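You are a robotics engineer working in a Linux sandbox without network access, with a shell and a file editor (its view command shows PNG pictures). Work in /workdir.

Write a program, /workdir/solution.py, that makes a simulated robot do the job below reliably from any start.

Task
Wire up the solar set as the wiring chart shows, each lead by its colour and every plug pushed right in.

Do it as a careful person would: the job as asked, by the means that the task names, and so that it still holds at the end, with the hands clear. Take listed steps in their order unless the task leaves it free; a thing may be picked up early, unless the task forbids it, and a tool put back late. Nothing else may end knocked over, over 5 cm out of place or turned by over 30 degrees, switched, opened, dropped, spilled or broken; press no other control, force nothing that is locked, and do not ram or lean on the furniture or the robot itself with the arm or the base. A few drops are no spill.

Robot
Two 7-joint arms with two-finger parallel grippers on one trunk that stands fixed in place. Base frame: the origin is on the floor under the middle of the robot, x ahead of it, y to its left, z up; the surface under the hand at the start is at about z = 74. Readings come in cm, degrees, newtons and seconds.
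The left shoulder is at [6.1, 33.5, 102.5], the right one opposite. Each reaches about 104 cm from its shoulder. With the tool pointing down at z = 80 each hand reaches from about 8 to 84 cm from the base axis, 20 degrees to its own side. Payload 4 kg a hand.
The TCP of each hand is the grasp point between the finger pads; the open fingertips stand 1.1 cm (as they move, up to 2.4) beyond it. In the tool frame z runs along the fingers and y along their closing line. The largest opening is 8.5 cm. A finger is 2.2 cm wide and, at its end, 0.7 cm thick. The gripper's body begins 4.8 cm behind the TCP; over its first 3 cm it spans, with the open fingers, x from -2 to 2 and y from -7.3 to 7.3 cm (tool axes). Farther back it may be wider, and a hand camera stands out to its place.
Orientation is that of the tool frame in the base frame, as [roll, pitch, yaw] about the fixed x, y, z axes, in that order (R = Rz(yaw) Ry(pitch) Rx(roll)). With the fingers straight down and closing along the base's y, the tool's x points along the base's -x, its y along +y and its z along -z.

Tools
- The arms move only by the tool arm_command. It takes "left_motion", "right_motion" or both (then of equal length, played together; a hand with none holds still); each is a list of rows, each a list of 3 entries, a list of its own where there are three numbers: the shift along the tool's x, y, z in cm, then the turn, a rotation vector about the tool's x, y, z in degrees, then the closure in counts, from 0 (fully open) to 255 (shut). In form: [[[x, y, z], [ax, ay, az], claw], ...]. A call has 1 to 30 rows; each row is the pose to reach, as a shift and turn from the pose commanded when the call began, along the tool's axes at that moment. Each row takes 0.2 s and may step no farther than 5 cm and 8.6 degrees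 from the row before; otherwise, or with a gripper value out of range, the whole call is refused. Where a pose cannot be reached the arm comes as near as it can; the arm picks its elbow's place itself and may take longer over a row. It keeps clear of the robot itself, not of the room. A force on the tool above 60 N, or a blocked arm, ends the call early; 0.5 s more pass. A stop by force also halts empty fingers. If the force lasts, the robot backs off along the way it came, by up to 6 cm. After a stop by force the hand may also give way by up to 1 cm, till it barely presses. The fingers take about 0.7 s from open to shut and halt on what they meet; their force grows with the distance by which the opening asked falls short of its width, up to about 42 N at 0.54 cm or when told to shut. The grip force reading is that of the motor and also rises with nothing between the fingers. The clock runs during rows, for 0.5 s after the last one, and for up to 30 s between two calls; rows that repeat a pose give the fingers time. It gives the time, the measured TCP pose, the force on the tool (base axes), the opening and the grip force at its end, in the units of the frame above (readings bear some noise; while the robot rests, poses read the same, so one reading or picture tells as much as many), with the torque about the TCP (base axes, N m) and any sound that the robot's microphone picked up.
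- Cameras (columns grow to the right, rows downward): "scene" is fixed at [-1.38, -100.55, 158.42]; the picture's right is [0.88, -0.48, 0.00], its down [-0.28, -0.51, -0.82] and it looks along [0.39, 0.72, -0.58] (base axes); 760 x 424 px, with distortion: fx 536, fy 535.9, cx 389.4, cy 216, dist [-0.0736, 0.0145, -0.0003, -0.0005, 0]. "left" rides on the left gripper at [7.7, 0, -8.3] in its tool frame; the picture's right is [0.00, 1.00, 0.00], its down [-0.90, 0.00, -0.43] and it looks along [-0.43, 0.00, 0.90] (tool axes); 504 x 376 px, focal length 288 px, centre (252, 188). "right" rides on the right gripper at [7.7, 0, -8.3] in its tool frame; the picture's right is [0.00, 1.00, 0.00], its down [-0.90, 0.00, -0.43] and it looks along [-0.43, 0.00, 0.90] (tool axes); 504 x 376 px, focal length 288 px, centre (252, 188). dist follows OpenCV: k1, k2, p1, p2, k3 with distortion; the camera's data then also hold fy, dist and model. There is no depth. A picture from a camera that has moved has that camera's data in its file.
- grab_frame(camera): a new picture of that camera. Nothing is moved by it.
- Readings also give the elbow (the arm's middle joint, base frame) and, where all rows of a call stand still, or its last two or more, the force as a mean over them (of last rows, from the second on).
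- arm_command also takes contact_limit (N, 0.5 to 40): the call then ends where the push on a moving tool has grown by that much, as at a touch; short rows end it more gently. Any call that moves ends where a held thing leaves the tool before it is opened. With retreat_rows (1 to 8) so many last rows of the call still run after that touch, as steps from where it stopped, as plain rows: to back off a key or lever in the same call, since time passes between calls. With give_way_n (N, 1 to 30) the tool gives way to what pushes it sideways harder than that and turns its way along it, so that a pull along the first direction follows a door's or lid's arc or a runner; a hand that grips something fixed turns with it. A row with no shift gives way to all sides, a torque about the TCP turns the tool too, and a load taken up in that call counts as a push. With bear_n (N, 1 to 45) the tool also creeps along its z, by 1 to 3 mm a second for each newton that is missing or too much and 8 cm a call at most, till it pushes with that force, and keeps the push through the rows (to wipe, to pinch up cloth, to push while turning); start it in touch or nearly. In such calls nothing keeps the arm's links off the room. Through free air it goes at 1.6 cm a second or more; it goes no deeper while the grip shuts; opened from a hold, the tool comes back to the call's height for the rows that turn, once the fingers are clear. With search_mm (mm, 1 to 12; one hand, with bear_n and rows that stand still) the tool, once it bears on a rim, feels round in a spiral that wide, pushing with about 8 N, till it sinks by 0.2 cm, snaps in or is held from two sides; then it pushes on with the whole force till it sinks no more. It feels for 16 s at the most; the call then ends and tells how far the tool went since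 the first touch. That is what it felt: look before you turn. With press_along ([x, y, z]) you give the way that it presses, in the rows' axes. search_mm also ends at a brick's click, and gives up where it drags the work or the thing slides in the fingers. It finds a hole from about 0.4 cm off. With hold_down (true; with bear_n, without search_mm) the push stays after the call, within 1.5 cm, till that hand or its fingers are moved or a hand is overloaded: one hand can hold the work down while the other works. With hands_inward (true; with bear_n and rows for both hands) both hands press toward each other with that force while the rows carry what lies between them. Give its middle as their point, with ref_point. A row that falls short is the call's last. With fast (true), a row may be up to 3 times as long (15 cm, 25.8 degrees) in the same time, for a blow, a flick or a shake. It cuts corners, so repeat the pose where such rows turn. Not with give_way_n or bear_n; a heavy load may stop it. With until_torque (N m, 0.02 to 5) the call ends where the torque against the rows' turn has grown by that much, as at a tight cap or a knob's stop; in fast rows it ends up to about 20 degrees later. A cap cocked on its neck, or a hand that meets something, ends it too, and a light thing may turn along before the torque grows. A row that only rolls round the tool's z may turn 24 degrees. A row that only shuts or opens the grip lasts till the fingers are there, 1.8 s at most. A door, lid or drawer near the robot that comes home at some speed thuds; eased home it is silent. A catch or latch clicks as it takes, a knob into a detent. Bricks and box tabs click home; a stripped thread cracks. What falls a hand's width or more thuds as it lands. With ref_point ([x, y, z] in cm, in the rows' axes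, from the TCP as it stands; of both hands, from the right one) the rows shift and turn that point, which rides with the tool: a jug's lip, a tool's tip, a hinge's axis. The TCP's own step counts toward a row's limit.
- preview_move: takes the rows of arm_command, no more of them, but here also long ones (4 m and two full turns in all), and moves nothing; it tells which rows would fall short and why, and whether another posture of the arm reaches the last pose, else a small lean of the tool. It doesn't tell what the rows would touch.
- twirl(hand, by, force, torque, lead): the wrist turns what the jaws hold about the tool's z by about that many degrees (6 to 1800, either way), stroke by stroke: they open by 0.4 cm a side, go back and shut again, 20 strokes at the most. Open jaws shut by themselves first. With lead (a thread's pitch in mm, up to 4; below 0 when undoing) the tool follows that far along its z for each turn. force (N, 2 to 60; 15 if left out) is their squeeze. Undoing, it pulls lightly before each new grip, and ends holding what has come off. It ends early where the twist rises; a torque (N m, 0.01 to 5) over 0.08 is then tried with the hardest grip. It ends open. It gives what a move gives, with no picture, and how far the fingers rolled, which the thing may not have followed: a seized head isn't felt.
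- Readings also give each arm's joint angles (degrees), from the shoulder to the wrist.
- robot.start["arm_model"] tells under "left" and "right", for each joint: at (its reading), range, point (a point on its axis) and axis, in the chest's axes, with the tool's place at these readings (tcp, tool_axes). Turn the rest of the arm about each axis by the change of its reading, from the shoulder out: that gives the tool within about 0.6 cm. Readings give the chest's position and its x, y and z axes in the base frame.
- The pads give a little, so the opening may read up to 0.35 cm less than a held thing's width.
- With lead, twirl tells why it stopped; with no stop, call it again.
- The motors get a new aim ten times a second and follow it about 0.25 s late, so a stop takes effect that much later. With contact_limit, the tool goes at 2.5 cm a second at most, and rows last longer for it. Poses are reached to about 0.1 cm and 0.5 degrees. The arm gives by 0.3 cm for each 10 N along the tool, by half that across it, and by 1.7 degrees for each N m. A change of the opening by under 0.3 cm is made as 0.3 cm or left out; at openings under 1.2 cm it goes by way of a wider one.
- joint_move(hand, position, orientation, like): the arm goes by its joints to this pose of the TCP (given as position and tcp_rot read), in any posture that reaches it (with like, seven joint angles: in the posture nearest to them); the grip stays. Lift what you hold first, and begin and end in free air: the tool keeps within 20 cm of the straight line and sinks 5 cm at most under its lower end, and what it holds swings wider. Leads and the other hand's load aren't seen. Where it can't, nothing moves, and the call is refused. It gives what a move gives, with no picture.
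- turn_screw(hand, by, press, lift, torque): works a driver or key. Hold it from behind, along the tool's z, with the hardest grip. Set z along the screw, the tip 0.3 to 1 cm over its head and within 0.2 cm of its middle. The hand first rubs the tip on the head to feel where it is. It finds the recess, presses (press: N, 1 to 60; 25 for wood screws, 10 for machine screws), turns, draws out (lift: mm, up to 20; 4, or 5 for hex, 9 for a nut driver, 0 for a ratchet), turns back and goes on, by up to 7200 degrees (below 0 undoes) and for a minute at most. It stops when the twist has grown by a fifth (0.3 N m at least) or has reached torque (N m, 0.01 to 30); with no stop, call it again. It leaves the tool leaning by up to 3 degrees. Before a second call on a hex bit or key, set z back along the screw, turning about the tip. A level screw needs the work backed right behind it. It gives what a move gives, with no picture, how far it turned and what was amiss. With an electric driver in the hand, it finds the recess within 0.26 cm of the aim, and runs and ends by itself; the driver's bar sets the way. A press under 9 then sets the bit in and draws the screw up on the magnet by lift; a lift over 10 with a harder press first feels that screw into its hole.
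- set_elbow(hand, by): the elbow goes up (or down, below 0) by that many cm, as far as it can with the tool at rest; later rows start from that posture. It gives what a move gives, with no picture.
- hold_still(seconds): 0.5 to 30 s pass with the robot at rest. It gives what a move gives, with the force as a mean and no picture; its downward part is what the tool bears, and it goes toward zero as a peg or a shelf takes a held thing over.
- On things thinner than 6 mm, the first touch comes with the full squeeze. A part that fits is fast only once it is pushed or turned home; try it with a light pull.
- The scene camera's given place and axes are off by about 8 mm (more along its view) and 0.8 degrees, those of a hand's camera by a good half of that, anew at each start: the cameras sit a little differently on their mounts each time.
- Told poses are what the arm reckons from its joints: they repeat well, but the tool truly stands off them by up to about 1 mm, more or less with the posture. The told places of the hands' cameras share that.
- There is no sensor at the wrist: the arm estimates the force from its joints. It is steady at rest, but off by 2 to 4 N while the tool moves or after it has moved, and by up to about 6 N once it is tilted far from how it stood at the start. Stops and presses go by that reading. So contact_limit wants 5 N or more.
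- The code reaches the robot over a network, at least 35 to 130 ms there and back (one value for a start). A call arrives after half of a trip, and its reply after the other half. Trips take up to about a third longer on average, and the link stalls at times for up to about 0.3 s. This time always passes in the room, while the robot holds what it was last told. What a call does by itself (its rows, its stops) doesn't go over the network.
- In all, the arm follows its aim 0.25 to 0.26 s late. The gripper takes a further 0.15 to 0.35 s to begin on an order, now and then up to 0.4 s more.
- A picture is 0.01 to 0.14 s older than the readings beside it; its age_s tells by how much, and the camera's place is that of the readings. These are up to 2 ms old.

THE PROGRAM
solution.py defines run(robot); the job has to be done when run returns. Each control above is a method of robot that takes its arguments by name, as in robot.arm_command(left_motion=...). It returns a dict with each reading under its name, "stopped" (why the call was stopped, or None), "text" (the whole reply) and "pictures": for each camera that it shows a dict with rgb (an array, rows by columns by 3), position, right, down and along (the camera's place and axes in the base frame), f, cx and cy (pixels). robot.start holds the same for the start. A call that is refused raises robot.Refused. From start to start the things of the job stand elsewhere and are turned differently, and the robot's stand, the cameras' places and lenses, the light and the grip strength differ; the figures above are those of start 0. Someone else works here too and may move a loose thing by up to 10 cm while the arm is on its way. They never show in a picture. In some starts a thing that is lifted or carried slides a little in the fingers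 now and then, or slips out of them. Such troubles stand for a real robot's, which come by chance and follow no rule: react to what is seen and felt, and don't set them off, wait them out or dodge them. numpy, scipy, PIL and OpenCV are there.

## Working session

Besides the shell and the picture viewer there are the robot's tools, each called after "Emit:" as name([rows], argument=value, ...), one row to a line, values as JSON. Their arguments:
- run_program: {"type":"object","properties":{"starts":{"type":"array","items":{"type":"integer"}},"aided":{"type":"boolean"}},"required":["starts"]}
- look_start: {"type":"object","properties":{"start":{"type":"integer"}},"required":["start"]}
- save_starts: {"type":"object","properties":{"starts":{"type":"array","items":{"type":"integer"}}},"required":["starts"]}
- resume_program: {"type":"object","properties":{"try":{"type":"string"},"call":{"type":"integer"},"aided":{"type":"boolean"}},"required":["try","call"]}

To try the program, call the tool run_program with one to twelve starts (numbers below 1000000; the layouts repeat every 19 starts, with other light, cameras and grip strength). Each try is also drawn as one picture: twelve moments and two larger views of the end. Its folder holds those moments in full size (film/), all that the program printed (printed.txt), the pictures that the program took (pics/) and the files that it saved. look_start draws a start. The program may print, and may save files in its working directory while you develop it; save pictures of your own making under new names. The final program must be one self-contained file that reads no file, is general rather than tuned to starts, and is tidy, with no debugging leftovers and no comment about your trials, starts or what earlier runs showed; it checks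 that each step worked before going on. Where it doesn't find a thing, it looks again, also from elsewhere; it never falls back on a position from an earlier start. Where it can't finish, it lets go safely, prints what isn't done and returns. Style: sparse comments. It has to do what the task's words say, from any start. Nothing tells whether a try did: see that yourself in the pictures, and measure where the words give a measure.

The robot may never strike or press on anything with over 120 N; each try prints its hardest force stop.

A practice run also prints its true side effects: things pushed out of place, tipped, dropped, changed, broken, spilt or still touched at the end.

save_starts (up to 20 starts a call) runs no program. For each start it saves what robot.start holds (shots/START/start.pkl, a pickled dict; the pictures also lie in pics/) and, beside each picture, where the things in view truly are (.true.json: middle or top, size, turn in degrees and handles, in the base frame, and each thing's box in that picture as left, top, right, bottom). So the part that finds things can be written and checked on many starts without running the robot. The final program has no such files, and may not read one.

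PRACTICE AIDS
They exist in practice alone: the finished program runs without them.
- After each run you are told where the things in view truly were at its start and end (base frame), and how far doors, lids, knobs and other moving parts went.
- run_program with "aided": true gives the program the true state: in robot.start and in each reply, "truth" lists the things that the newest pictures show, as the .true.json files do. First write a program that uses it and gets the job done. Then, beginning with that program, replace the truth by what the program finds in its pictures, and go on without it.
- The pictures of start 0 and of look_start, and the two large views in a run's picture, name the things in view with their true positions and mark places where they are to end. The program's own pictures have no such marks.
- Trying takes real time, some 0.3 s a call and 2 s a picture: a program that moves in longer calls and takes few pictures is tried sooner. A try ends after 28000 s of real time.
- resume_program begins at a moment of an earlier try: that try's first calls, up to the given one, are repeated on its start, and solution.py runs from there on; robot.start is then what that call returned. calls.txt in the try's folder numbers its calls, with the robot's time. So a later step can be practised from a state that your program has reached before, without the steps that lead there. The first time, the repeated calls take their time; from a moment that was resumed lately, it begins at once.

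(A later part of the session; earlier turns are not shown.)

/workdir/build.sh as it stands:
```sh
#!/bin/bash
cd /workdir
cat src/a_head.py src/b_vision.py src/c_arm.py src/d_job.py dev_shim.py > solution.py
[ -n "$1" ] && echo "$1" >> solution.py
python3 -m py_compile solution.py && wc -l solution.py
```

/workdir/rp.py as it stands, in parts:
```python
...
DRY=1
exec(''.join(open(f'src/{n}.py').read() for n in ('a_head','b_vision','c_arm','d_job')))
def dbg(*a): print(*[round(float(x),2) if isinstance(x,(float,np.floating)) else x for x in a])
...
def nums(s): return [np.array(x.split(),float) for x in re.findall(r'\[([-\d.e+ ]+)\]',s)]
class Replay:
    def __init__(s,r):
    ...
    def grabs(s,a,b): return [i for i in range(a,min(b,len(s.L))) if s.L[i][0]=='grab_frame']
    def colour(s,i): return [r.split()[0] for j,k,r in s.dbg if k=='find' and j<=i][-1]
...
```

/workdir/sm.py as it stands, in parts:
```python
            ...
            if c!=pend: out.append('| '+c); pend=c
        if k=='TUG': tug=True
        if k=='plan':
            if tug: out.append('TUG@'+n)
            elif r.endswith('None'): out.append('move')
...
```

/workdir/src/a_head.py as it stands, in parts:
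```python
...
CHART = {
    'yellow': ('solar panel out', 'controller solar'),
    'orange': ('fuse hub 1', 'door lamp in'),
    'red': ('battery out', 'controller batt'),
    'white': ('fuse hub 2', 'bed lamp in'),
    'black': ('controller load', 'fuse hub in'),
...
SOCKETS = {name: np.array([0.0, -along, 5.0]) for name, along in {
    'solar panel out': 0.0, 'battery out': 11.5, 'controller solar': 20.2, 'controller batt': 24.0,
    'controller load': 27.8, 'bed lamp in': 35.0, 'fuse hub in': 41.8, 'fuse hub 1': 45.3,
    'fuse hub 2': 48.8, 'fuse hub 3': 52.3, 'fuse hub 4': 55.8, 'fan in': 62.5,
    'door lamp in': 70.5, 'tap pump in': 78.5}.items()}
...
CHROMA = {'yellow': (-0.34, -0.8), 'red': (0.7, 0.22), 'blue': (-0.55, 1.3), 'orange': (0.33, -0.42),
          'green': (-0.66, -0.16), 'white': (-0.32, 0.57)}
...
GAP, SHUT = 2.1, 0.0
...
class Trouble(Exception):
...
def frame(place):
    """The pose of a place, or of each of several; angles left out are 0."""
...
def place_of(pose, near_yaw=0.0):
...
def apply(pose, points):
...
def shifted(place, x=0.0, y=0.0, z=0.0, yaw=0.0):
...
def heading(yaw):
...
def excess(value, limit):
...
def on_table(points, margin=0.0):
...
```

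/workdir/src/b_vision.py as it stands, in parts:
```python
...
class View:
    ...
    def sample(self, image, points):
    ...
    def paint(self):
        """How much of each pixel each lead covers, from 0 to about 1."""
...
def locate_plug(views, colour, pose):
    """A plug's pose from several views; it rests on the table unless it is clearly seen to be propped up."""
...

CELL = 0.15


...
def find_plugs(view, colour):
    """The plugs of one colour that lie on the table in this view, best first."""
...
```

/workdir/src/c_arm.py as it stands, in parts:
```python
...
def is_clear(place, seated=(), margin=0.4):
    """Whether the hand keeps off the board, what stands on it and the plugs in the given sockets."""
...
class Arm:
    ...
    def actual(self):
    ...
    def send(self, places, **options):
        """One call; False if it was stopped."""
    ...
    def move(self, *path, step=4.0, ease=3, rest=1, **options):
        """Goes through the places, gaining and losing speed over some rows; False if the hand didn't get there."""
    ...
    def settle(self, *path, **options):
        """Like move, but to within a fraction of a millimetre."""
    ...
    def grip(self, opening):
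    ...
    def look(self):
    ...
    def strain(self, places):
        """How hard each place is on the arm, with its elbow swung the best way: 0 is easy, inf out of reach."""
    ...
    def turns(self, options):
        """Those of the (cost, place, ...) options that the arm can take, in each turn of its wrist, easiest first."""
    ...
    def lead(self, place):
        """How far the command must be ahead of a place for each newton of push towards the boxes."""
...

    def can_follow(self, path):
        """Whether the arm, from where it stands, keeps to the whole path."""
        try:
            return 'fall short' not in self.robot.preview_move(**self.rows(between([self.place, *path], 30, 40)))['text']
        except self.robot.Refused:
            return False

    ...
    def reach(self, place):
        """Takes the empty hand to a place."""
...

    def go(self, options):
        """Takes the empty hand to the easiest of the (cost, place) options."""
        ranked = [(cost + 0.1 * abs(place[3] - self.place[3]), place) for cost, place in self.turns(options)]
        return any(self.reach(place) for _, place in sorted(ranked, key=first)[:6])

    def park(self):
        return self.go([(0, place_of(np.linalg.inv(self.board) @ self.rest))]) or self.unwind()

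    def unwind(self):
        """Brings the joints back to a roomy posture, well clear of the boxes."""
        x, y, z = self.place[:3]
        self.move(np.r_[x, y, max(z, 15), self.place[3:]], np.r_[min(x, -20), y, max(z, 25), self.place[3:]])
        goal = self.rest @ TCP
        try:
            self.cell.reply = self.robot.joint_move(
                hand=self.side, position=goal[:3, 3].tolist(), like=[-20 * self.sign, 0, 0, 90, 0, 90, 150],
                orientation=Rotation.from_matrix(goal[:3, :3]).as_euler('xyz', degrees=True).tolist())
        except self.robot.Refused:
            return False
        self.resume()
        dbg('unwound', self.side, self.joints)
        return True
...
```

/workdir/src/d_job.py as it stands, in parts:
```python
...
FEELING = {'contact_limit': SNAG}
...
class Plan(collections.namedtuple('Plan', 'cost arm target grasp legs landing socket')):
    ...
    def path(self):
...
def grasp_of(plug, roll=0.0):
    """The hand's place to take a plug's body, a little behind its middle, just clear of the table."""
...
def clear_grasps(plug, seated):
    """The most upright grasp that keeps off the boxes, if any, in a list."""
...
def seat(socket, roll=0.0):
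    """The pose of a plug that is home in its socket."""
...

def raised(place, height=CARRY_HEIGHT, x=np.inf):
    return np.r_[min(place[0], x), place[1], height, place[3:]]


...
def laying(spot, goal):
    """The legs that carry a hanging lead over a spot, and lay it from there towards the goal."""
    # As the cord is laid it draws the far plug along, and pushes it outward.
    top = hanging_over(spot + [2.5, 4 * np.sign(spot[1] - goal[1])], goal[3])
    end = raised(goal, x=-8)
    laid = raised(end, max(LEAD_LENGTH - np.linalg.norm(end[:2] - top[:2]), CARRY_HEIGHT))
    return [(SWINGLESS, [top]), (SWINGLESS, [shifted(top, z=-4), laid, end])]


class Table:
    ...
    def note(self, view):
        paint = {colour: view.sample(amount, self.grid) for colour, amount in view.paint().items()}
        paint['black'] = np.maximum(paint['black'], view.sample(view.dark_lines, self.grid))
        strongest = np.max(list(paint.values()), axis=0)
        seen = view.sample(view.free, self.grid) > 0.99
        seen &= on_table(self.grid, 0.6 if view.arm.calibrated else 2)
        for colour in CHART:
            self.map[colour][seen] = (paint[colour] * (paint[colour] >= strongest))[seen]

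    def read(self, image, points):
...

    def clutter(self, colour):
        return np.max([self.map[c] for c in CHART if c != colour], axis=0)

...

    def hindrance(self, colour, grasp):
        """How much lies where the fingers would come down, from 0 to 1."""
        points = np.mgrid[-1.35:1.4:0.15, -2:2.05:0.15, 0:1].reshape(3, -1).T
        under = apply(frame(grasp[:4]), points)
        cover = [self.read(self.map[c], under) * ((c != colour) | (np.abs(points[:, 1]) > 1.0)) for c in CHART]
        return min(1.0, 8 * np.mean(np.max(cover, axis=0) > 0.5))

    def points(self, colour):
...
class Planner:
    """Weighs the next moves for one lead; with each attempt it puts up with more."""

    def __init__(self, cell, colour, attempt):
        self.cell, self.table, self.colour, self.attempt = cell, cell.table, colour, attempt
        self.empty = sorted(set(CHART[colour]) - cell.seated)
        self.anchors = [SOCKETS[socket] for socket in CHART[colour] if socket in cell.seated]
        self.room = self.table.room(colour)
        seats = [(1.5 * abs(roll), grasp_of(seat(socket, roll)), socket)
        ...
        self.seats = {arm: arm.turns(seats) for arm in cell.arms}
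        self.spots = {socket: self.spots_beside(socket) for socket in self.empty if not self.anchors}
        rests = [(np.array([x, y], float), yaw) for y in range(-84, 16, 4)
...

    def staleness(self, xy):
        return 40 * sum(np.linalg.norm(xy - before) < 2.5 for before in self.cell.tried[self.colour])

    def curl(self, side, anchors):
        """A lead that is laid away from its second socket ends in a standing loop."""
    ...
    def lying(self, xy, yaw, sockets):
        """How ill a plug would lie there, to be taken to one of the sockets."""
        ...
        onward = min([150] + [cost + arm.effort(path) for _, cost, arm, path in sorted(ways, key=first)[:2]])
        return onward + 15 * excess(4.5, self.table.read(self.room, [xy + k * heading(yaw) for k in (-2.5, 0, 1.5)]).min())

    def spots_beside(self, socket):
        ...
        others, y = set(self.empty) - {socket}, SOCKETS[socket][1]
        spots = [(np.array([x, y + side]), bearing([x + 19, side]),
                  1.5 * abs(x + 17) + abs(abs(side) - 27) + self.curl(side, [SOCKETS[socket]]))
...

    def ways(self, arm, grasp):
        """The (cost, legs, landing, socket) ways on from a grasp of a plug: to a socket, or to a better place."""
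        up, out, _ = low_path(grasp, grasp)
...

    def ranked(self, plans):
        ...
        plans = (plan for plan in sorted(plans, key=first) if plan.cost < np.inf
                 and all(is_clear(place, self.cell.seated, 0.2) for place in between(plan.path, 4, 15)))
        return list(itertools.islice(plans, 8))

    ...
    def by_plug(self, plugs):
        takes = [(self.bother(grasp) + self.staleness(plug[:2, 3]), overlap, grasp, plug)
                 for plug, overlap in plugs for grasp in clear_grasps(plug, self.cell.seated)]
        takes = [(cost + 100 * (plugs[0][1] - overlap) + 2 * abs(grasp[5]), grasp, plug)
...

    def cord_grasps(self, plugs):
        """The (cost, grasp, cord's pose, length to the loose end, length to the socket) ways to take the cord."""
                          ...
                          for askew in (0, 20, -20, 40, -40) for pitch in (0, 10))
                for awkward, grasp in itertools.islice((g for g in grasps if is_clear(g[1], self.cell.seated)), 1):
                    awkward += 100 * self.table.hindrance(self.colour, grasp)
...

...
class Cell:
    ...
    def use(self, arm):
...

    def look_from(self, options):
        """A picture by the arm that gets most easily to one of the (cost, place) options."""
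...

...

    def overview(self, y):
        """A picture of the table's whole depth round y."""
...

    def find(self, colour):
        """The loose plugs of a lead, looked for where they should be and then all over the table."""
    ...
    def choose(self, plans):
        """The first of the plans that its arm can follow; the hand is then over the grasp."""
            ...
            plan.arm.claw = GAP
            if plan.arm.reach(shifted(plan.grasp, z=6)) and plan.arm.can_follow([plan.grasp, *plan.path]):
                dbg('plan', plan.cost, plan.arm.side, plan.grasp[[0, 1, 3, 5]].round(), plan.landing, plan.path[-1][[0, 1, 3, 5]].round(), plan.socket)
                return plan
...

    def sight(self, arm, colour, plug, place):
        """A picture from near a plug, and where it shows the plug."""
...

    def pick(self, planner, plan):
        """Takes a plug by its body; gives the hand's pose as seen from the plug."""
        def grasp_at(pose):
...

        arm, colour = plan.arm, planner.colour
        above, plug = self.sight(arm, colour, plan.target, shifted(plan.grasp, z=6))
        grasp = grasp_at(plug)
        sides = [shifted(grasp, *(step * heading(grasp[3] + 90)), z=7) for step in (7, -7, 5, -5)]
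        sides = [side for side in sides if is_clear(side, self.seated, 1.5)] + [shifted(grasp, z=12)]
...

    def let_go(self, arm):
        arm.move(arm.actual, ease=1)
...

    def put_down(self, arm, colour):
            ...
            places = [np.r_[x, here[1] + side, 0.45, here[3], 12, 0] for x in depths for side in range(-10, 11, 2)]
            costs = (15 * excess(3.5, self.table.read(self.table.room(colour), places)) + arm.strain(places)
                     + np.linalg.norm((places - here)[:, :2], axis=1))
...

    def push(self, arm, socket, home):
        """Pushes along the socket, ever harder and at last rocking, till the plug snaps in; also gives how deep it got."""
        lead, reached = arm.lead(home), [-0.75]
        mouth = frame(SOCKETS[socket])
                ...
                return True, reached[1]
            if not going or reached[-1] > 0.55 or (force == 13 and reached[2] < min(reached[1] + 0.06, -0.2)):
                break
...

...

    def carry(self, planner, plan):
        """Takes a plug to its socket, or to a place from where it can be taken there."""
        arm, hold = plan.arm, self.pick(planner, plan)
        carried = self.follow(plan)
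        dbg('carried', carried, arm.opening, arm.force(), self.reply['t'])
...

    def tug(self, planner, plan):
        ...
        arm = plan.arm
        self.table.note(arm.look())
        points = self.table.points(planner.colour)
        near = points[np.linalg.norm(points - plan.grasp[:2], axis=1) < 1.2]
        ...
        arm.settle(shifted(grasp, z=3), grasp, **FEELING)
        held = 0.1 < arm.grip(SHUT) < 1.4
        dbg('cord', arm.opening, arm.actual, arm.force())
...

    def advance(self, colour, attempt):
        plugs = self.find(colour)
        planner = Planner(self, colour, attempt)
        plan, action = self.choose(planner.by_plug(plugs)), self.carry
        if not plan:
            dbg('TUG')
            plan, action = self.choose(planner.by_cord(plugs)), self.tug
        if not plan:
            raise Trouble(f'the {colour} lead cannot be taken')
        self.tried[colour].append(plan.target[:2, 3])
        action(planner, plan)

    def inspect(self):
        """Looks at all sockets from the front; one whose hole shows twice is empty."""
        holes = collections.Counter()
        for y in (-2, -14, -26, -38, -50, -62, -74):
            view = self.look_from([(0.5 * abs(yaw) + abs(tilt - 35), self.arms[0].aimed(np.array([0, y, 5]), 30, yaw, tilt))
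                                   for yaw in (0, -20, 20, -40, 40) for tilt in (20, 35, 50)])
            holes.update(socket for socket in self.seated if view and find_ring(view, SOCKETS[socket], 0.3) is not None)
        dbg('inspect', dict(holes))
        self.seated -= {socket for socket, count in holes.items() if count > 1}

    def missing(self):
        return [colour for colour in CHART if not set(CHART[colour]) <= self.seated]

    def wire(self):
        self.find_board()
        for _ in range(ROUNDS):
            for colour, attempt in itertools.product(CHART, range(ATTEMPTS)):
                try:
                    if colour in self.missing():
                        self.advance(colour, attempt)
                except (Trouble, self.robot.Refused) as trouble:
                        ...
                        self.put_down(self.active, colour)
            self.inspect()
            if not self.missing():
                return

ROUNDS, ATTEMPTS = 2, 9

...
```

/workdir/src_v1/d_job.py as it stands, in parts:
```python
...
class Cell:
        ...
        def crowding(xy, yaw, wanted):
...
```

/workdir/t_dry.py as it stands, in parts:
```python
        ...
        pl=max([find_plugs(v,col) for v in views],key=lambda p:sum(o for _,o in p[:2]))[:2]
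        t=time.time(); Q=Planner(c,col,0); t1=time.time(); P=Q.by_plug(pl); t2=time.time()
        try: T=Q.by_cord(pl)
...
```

```bash
cd /workdir && python - <<'E'
def sub(f,a,b):
    s=open(f).read(); assert s.count(a)==1,(f,a,s.count(a)); open(f,'w').write(s.replace(a,b))
def cut(f,a,b,new):
    s=open(f).read(); i=s.index(a); j=s.index(b,i); open(f,'w').write(s[:i]+new+s[j:])
H,V,A,J=('src/%s.py'%n for n in('a_head','b_vision','c_arm','d_job'))
sub(V,"CELL = 0.15\n",'''def locate_cord(views, colour, pose):
    """The middle of a piece of cord near a pose, on the table or over it, or None."""
    trials = np.array(list(itertools.product([0], np.arange(-3, 3.05, 0.1), np.arange(0.25, 7, 0.25), range(-30, 31, 10))))
    poses = frame(place_of(pose) * [1, 1, 0, 1, 0, 0]) @ frame(trials)
    pieces = poses[:, None, :3, 3] + np.linspace(-0.9, 0.9, 7)[:, None] * poses[:, None, :3, 0]
    paints = [cv2.GaussianBlur(np.minimum(view.paint()[colour], 1), (0, 0), 1.5) for view in views]
    cover = np.min([view.sample(paint, pieces).mean(axis=1) for view, paint in zip(views, paints)], axis=0)
    best = np.argmax(cover - np.abs(trials) @ [0, 0.04, 0.02, 0.001])
    return poses[best, :3, 3] if cover[best] > 0.45 else None


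CELL = 0.15
''')
sub(A,"    def can_follow(self, path):",'''    def bear(self, place, force):
        """Aims at a place while pushing this hard towards the boxes; False if stopped."""
        aim = place + force * self.lead(place)
        return self.send([(self.place + aim) / 2, aim, aim])

    def can_follow(self, path):''')
sub(J,"def raised(place",'''def seat_grasps(socket, seated):
    """The (cost, grasp) ways to hold a plug in a socket."""
    grasps = [(1.5 * abs(roll), grasp_of(seat(socket, roll))) for roll in (0, -12, 12, -24, 24)]
    return [(cost, grasp) for cost, grasp in grasps if is_clear(grasp, seated - {socket}, 0.2)]


def raised(place''')
sub(J,"spot + [2.5, 4 * np.sign","spot + [1, 4 * np.sign")
sub(J,"""        paint['black'] = np.maximum(paint['black'], view.sample(view.dark_lines, self.grid))
""","""        shaded = ndimage.distance_transform_edt(np.max([paint[c] for c in CHROMA], axis=0) < 0.5) * CELL < 0.8
        paint['black'] = np.maximum(paint['black'], view.sample(view.dark_lines, self.grid)) * ~shaded
""")
cut(J,"    def clutter(self","    def hindrance",'''    def crowding(self, colour):
        """How likely a plug that is laid at each point is to end up against another lead."""
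        room = ndimage.distance_transform_edt(np.max([self.map[c] for c in CHART if c != colour], axis=0) < 0.5) * CELL
        return ndimage.gaussian_filter(1.0 * (room < 2.2), 1.8 / CELL)

''')
cut(J,"    def __init__(self, cell, colour, attempt):","        self.spots = {",'''    def __init__(self, cell, colour, attempt, seated):
        self.cell, self.table, self.colour, self.attempt, self.seated = cell, cell.table, colour, attempt, seated
        self.empty = sorted(set(CHART[colour]) - seated)
        self.anchors = [SOCKETS[socket] for socket in CHART[colour] if socket in seated]
        self.crowding = self.table.crowding(colour)
        seats = [(*option, socket) for socket in self.empty for option in seat_grasps(socket, seated)]
        self.seats = {arm: arm.turns(seats) for arm in cell.arms}
''')
sub(J,"return onward + 15 * excess(4.5, self.table.read(self.room, [xy + k * heading(yaw) for k in (-2.5, 0, 1.5)]).min())",
      "return onward + self.table.read(self.crowding, [xy + k * heading(yaw) for k in (0, -3, -7)]) @ [80, 30, 10]")
cut(J,"        spots = [(np.array([x, y + side])","    def ways",'''        spots = [(abs(x + 17) + 6 * excess(-21, x) + abs(abs(side) - 27) + self.curl(side, [SOCKETS[socket]]),
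                  np.array([x, y + side]), 80 * np.sign(side))
                 for x in range(-24, -11, 2) for side in (-32, -29, -26, -23, -20, 20, 23, 26, 29, 32)]
        return [(cost + self.lying(xy, yaw, others) + self.staleness(xy, 5), xy) for cost, xy, yaw in spots if on_table(xy, 5)]

''')
sub(J,"""    def staleness(self, xy):
        return 40 * sum(np.linalg.norm(xy - before) < 2.5 for""","""    def staleness(self, xy, reach=2.5):
        return 40 * sum(np.linalg.norm(xy - before) < reach for""")
sub(J,"is_clear(place, self.cell.seated, 0.2) for place","is_clear(place, self.seated, 0.2) for place")
sub(J,"clear_grasps(plug, self.cell.seated)]","clear_grasps(plug, self.seated)]")
sub(J,"is_clear(g[1], self.cell.seated)","is_clear(g[1], self.seated)")
sub(J,"    def cord_grasps(self",'''    def by_seated(self, plugs):
        """Plans that unplug the wired end and lay the whole lead anew; that is a late resort."""
        if not self.anchors or self.attempt % 3 < 2:
            return []
        socket, = self.seated.intersection(CHART[self.colour])
        anew = Planner(self.cell, self.colour, self.attempt, self.seated - {socket})
        return anew.ranked(Plan(taking + cost, arm, seat(socket), grasp, legs, landing, goal) for arm in self.cell.arms
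                           for taking, grasp in arm.turns(seat_grasps(socket, self.seated))[:2]
                           for cost, legs, landing, goal in anew.ways(arm, shifted(grasp, x=-2.5)) if goal)

    def cord_grasps(self''')
cut(J,"    def look_from(self","    def overview",'''    def go(self, options):
        """Takes the hand that gets there most easily to one of the (cost, place) options; gives its arm."""
        def effort(arm):
            return min(arm.turns(options), key=first, default=[999])[0] + 12 * (arm is not self.active)

        for arm in sorted(self.arms, key=effort):
            if effort(arm) < 999:
                self.use(arm)
                arm.claw = GAP
                if arm.go(options):
                    return arm
        return None

    def look_from(self, options):
        arm = self.go(options)
        view = arm and arm.look()
        if view:
            self.table.note(view)
        return view

''')
sub(J,"""            if plan.arm.reach(shifted(plan.grasp, z=6)) and plan.arm.can_follow([plan.grasp, *plan.path]):
""","""            seated = [shifted(raised(plan.path[-1], 4.5), x=6.5)] if plan.socket else []
            if plan.arm.reach(shifted(plan.grasp, z=6)) and plan.arm.can_follow([plan.grasp, *plan.path, *seated]):
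""")
cut(J,"    def sight(self","    def pick",'''    def sight(self, arm, place):
        if not arm.reach(place):
            raise Trouble('the hand did not get to the lead')
        view = arm.look()
        self.table.note(view)
        return view

    def sight_aside(self, arm, grasp, height):
        """A second picture of what is to be grasped, to tell its height by."""
        sides = [shifted(grasp, *(step * heading(grasp[3] + 90)), z=height) for step in (7, -7, 5, -5)]
        sides = [side for side in sides if is_clear(side, self.seated, 1.5)] + [shifted(grasp, z=height + 5)]
        return self.sight(arm, sides[np.argmin(arm.strain(sides) + 4 * np.arange(len(sides)))])

''')
cut(J,"        above, plug = self.sight(arm, colour","        grasp = grasp_at(plug)\n        self.table.note(above)",'''        above = self.sight(arm, shifted(plan.grasp, z=6))
        near = [(np.linalg.norm((pose - plan.target)[:2, 3]), pose) for pose, overlap in find_plugs(above, colour) if overlap > 0.62]
        distance, plug = min(near, key=first, default=(np.inf, None))
        if distance > 2.5:
            raise Trouble('the plug is not where it was')
        plug, overlap = locate_plug([above, self.sight_aside(arm, grasp_at(plug), 7)], colour, plug)
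''')
sub(J,"    def let_go(self, arm):",'''    def hold_seated(self, arm, grasp):
        """Shuts the fingers on a plug in its socket; gives their opening."""
        return arm.grip(SHUT) if arm.settle(grasp, **FEELING) else GAP

    def unplug(self, planner, plan):
        """Draws a lead's wired plug out of its socket; gives the hand's pose as seen from the plug."""
        arm = plan.arm
        if 1.1 < self.hold_seated(arm, plan.grasp) < 1.35:
            for force in (10, 18, 26, 34, 42):
                going = arm.bear(shifted(plan.grasp, x=-0.3), -force)
                dbg('pull', force, arm.actual - plan.grasp, arm.force(), arm.opening)
                if not going or arm.actual[0] < plan.grasp[0] - 0.55:
                    break
            if arm.move(shifted(plan.grasp, x=-2.5), step=0.7) and arm.opening > 1.1:
                self.seated -= set(CHART[planner.colour])
                return frame(grasp_of(np.eye(4)))
        self.let_go(arm)
        raise Trouble('the plug did not come out')

    def let_go(self, arm):''')
sub(J,"costs = (15 * excess(3.5, self.table.read(self.table.room(colour), places)) + arm.strain(places)","costs = (60 * self.table.read(self.table.crowding(colour), places) + arm.strain(places)")
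cut(J,"        lead, reached = arm.lead(home)","            if not going or reached",'''        mouth, reached = frame(SOCKETS[socket]), [-0.75]
        for force, tilt in ((7, 0), (13, 0), (19, 0), (25, 0), (31, 0), (31, 3), (31, 6), (31, 0), (31, -3), (31, -6), (43, 0)):
            tilted = place_of(mouth @ frame([0, 0, 0, 0, tilt]) @ np.linalg.inv(mouth) @ frame(home), home[3])
            if tilt < 0 and not is_clear(tilted, self.seated, 0):
                continue
            going = arm.bear(shifted(tilted, x=reached[-1] + (0.15 if force < 15 else 0.35)), force)
            reached.append(arm.actual[0] - tilted[0])
            dbg('push', force, arm.actual - home, arm.force(), 'snap' in self.reply['text'], arm.opening)
            if 'snap' in self.reply['text']:
                if arm.opening > 1.1:
                    arm.bear(shifted(tilted, x=reached[-1] + 0.15), 20)
                    dbg('after', arm.actual - home, arm.force(), arm.opening)
                return True, reached[1]
''')
cut(J,"    def carry(self","        carried = self.follow",'''    def carry(self, take, planner, plan):
        """Takes a plug to its socket, or to a place from where it can be taken there."""
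        arm, hold = plan.arm, take(planner, plan)
''')
cut(J,"        self.table.note(arm.look())\n        points = self.table.points(planner","        held = 0.1",'''        views = [self.sight(arm, shifted(plan.grasp, z=9)), self.sight_aside(arm, plan.grasp, 9)]
        middle = locate_cord(views, planner.colour, plan.target)
        dbg('located', middle, plan.grasp[:2])
        if middle is None:
            raise Trouble('the cord is not where it was')
        grasp = np.r_[middle[:2], max(middle[2] - 0.7, plan.grasp[2]), plan.grasp[3:]]
        if not (is_clear(grasp, self.seated, 0.2) and arm.move(raised(grasp, 9), shifted(grasp, z=2.5))):
            raise Trouble('the cord does not lie free')
        arm.settle(grasp, **FEELING)
''')
cut(J,"    def advance(self","    def inspect",'''    def advance(self, colour, attempt):
        """Makes the best move that there is for a lead."""
        plugs = self.find(colour)
        planner = Planner(self, colour, attempt, set(self.seated))
        for plans, action in ((planner.by_plug, functools.partial(self.carry, self.pick)),
                              (planner.by_seated, functools.partial(self.carry, self.unplug)),
                              (planner.by_cord, self.tug)):
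            dbg({'by_cord': 'TUG', 'by_seated': 'ANEW', 'by_plug': 'PLUG'}[plans.__name__])
            plan = self.choose(plans(plugs))
            if plan:
                self.tried[colour].append(plan.target[:2, 3])
                return action(planner, plan)
        raise Trouble(f'the {colour} lead cannot be taken')

    def press_home(self):
        """Feels for each wired plug and presses it in once more, as cords may have drawn it back."""
        for socket in [socket for socket in SOCKETS if socket in self.seated]:
            arm = self.go([(cost, shifted(grasp, z=4)) for cost, grasp in seat_grasps(socket, self.seated)])
            if not arm:
                continue
            grasp = shifted(arm.place, z=-4)
            opening = self.hold_seated(arm, grasp)
            if opening < 1.1:
                self.seated.remove(socket)
            elif opening < 1.35:
                for force in (12, 20, 20):
                    arm.bear(shifted(grasp, x=arm.actual[0] - grasp[0] + 0.15), force)
                    dbg('press', socket, arm.actual - grasp, arm.force(), arm.opening, 'snap' in self.reply['text'])
            dbg('pressed', socket, opening)
            self.let_go(arm)

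''')
sub(J,"            self.inspect()\n","            self.press_home()\n            self.inspect()\n")
sub(J,"ROUNDS, ATTEMPTS = 2, 9","ROUNDS, ATTEMPTS = 2, 10")
sub('t_dry.py',"Planner(c,col,0)","Planner(c,col,0,set())")
sub('sm.py',"        if k=='TUG': tug=True\n","        if k in('TUG','ANEW','PLUG'): tug=k if k!='PLUG' else False\n        if k=='pressed' and not 1.1<float(r.split()[-1])<1.35: out.append('PRESS:'+r)\n")
sub('sm.py',"out.append('TUG@'+n)","out.append(tug+'@'+n)")
E
export OMP_NUM_THREADS=1 OPENBLAS_NUM_THREADS=1; ./build.sh && python t_dry.py 0 12 | cut -c1-150
cat > t_cord.py <<'E'
from rp import *
# stereo cord location tried on the two hover pictures of plug picks, 5 cm behind the plug
for r in sys.argv[1:]:
    R=Replay(r); o=[]
    for i,k,t in R.dbg:
        if k=='hover':
            g=R.grabs(0,i+1)[-2:]; p=nums(t)[0]; pose=frame(p*[1,1,0,1,0,0])@frame([-4,.8,0]); t0=time.time()
            m=locate_cord([R.view(x) for x in g],R.colour(i),pose)
            o.append(R.colour(i)[:3]+':'+('None' if m is None else '%.1f/%.2f'%tuple(apply(np.linalg.inv(pose),m)[1:])))
    print(*o,'%.2f s'%(time.time()-t0))
E
python t_cord.py 013_start12 013_start6
```

```text
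1317 solution.py
[0] board 9.37 [62.69 31.15 0. -1. ]
[0] 0 yel 0.5 0.16 0.45 8 63 l [ -8 -14 104] [-20 3] [ -8 -20 0 0] controller solar | 8 64 l [ -8 -17 252] [-9 4] [-13 4 180 0] None
[0] 0 ora 0.51 0.15 0.42 8 92 r [ -8 -31 -282] [-22 -65] [ -8 -45 0 0] fuse hub 1 | 8 81 l [ -8 -34 257] [-9 4] [-13 4 180 0] None
[0] 0 red 0.52 0.17 0.46 8 61 l [-13 -34 119] [-20 2] [ -8 -24 0 0] controller batt | 8 97 r [-11 -37 -61] [-13 -60] [ -17 -60 -180 0] None
[0] 0 whi 0.52 0.32 0.44 8 57 r [ -25 -29 -243] [-20 -61] [ -8 -35 0 0] bed lamp in | 8 80 r [-24 -33 -69] [-13 -60] [ -17 -60 -180 0] None
[0] 0 bla 0.53 0.11 0.22 8 75 r [ -7 -65 -258] [-20 -60] [ -8 -28 0 0] controller load | 8 130 r [ -6 -70 -48] [-13 -56] [ -17 -56 -140 0] None
[0] 0 gre 0.46 0.19 0.26 8 94 r [ -17 -68 -235] [-18 -56] [ -8 -78 0 0] tap pump in | 8 70 r [ -15 -71 -236] [-18 -84] [ -18 -88 -270 0] None
[0] 0 blu 0.52 0.29 0.42 8 161 l [-17 -4 87] [-13 -8] [-13 -8 0 0] None | 8 93 l [-12 -7 266] [-13 8] [-17 8 180 0] None
[0] board 12.37 [67.94 45.87 0. -1. ]
[0] 12 yel 0.46 0.1 0.48 8 92 l [ -8 -14 101] [-12 -26] [-8 0 0 12] solar panel out | 8 69 l [ -8 -17 92] [-14 4] [-14 0 90 0] None
[0] 12 ora 0.51 0.0 0.45 NONE | 8 85 l [ -8 -39 270] [-9 -4] [-13 -4 180 0] None
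[0] 12 red 0.5 0.27 0.42 8 69 l [-17 -35 90] [-14 -40] [ -8 -12 0 0] battery out | 8 84 l [-13 -38 270] [-9 -4] [-13 -4 180 0] None
[0] 12 whi 0.5 0.35 0.39 8 59 l [-24 -37 80] [-22 -55] [ -8 -35 0 0] bed lamp in | 8 85 r [-21 -42 -99] [-13 -80] [ -17 -80 -180 0] None
[0] 12 bla 0.52 0.09 0.37 8 131 r [ -8 -62 -261] [-12 -74] [ -8 -42 0 0] fuse hub in | 8 108 r [ -7 -66 -63] [-13 -84] [ -17 -84 -160 0] None
[0] 12 gre 0.45 0.48 0.41 8 62 r [ -18 -61 -302] [-18 -78] [ -8 -52 0 0] fuse hub 3 | 8 55 r [ -16 -66 -124] [-13 -80] [ -17 -80 -180 0] None
[0] 12 blu 0.54 0.17 0.42 8 108 l [-19 -5 94] [-18 -24] [ -8 -56 0 0] fuse hub 4 | 8 64 l [-18 -8 94] [-18 8] [-18 4 90 0] None
yel:-0.7/0.50 yel:-0.6/0.50 ora:-0.8/0.50 ora:-0.9/0.75 red:-0.8/0.50 red:-0.9/0.75 whi:-0.8/0.50 whi:-0.8/0.50 bla:-0.8/0.50 bla:-0.8/1.25 gre:-0.8/0.50 gre:-0.7/1.00 blu:-0.7/0.75 0.13 s
yel:-0.8/0.50 yel:-0.9/0.50 ora:-0.8/0.50 ora:-0.7/0.75 red:-0.8/0.50 red:-1.0/0.50 whi:-0.8/0.50 whi:-0.8/0.50 whi:-0.5/0.75 whi:-0.6/0.75 whi:-0.7/0.75 bla:-0.9/0.75 bla:-0.8/0.75 gre:-0.8/0.50 gre:-0.9/0.75 gre:-1.3/0.75 blu:-0.9/6.50 blu:-0.9/1.00 0.11 s
```

```bash
cd /workdir && sed -i 's/np.arange(0.25, 7, 0.25)/np.arange(0.25, 5.6, 0.25)/' src/b_vision.py && ./build.sh && rm -rf runs/00[2-9]* runs/010* && df -h . | tail -1
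```

```text
1317 solution.py
/dev/vda        252G  4.3G   77G   6% /
```

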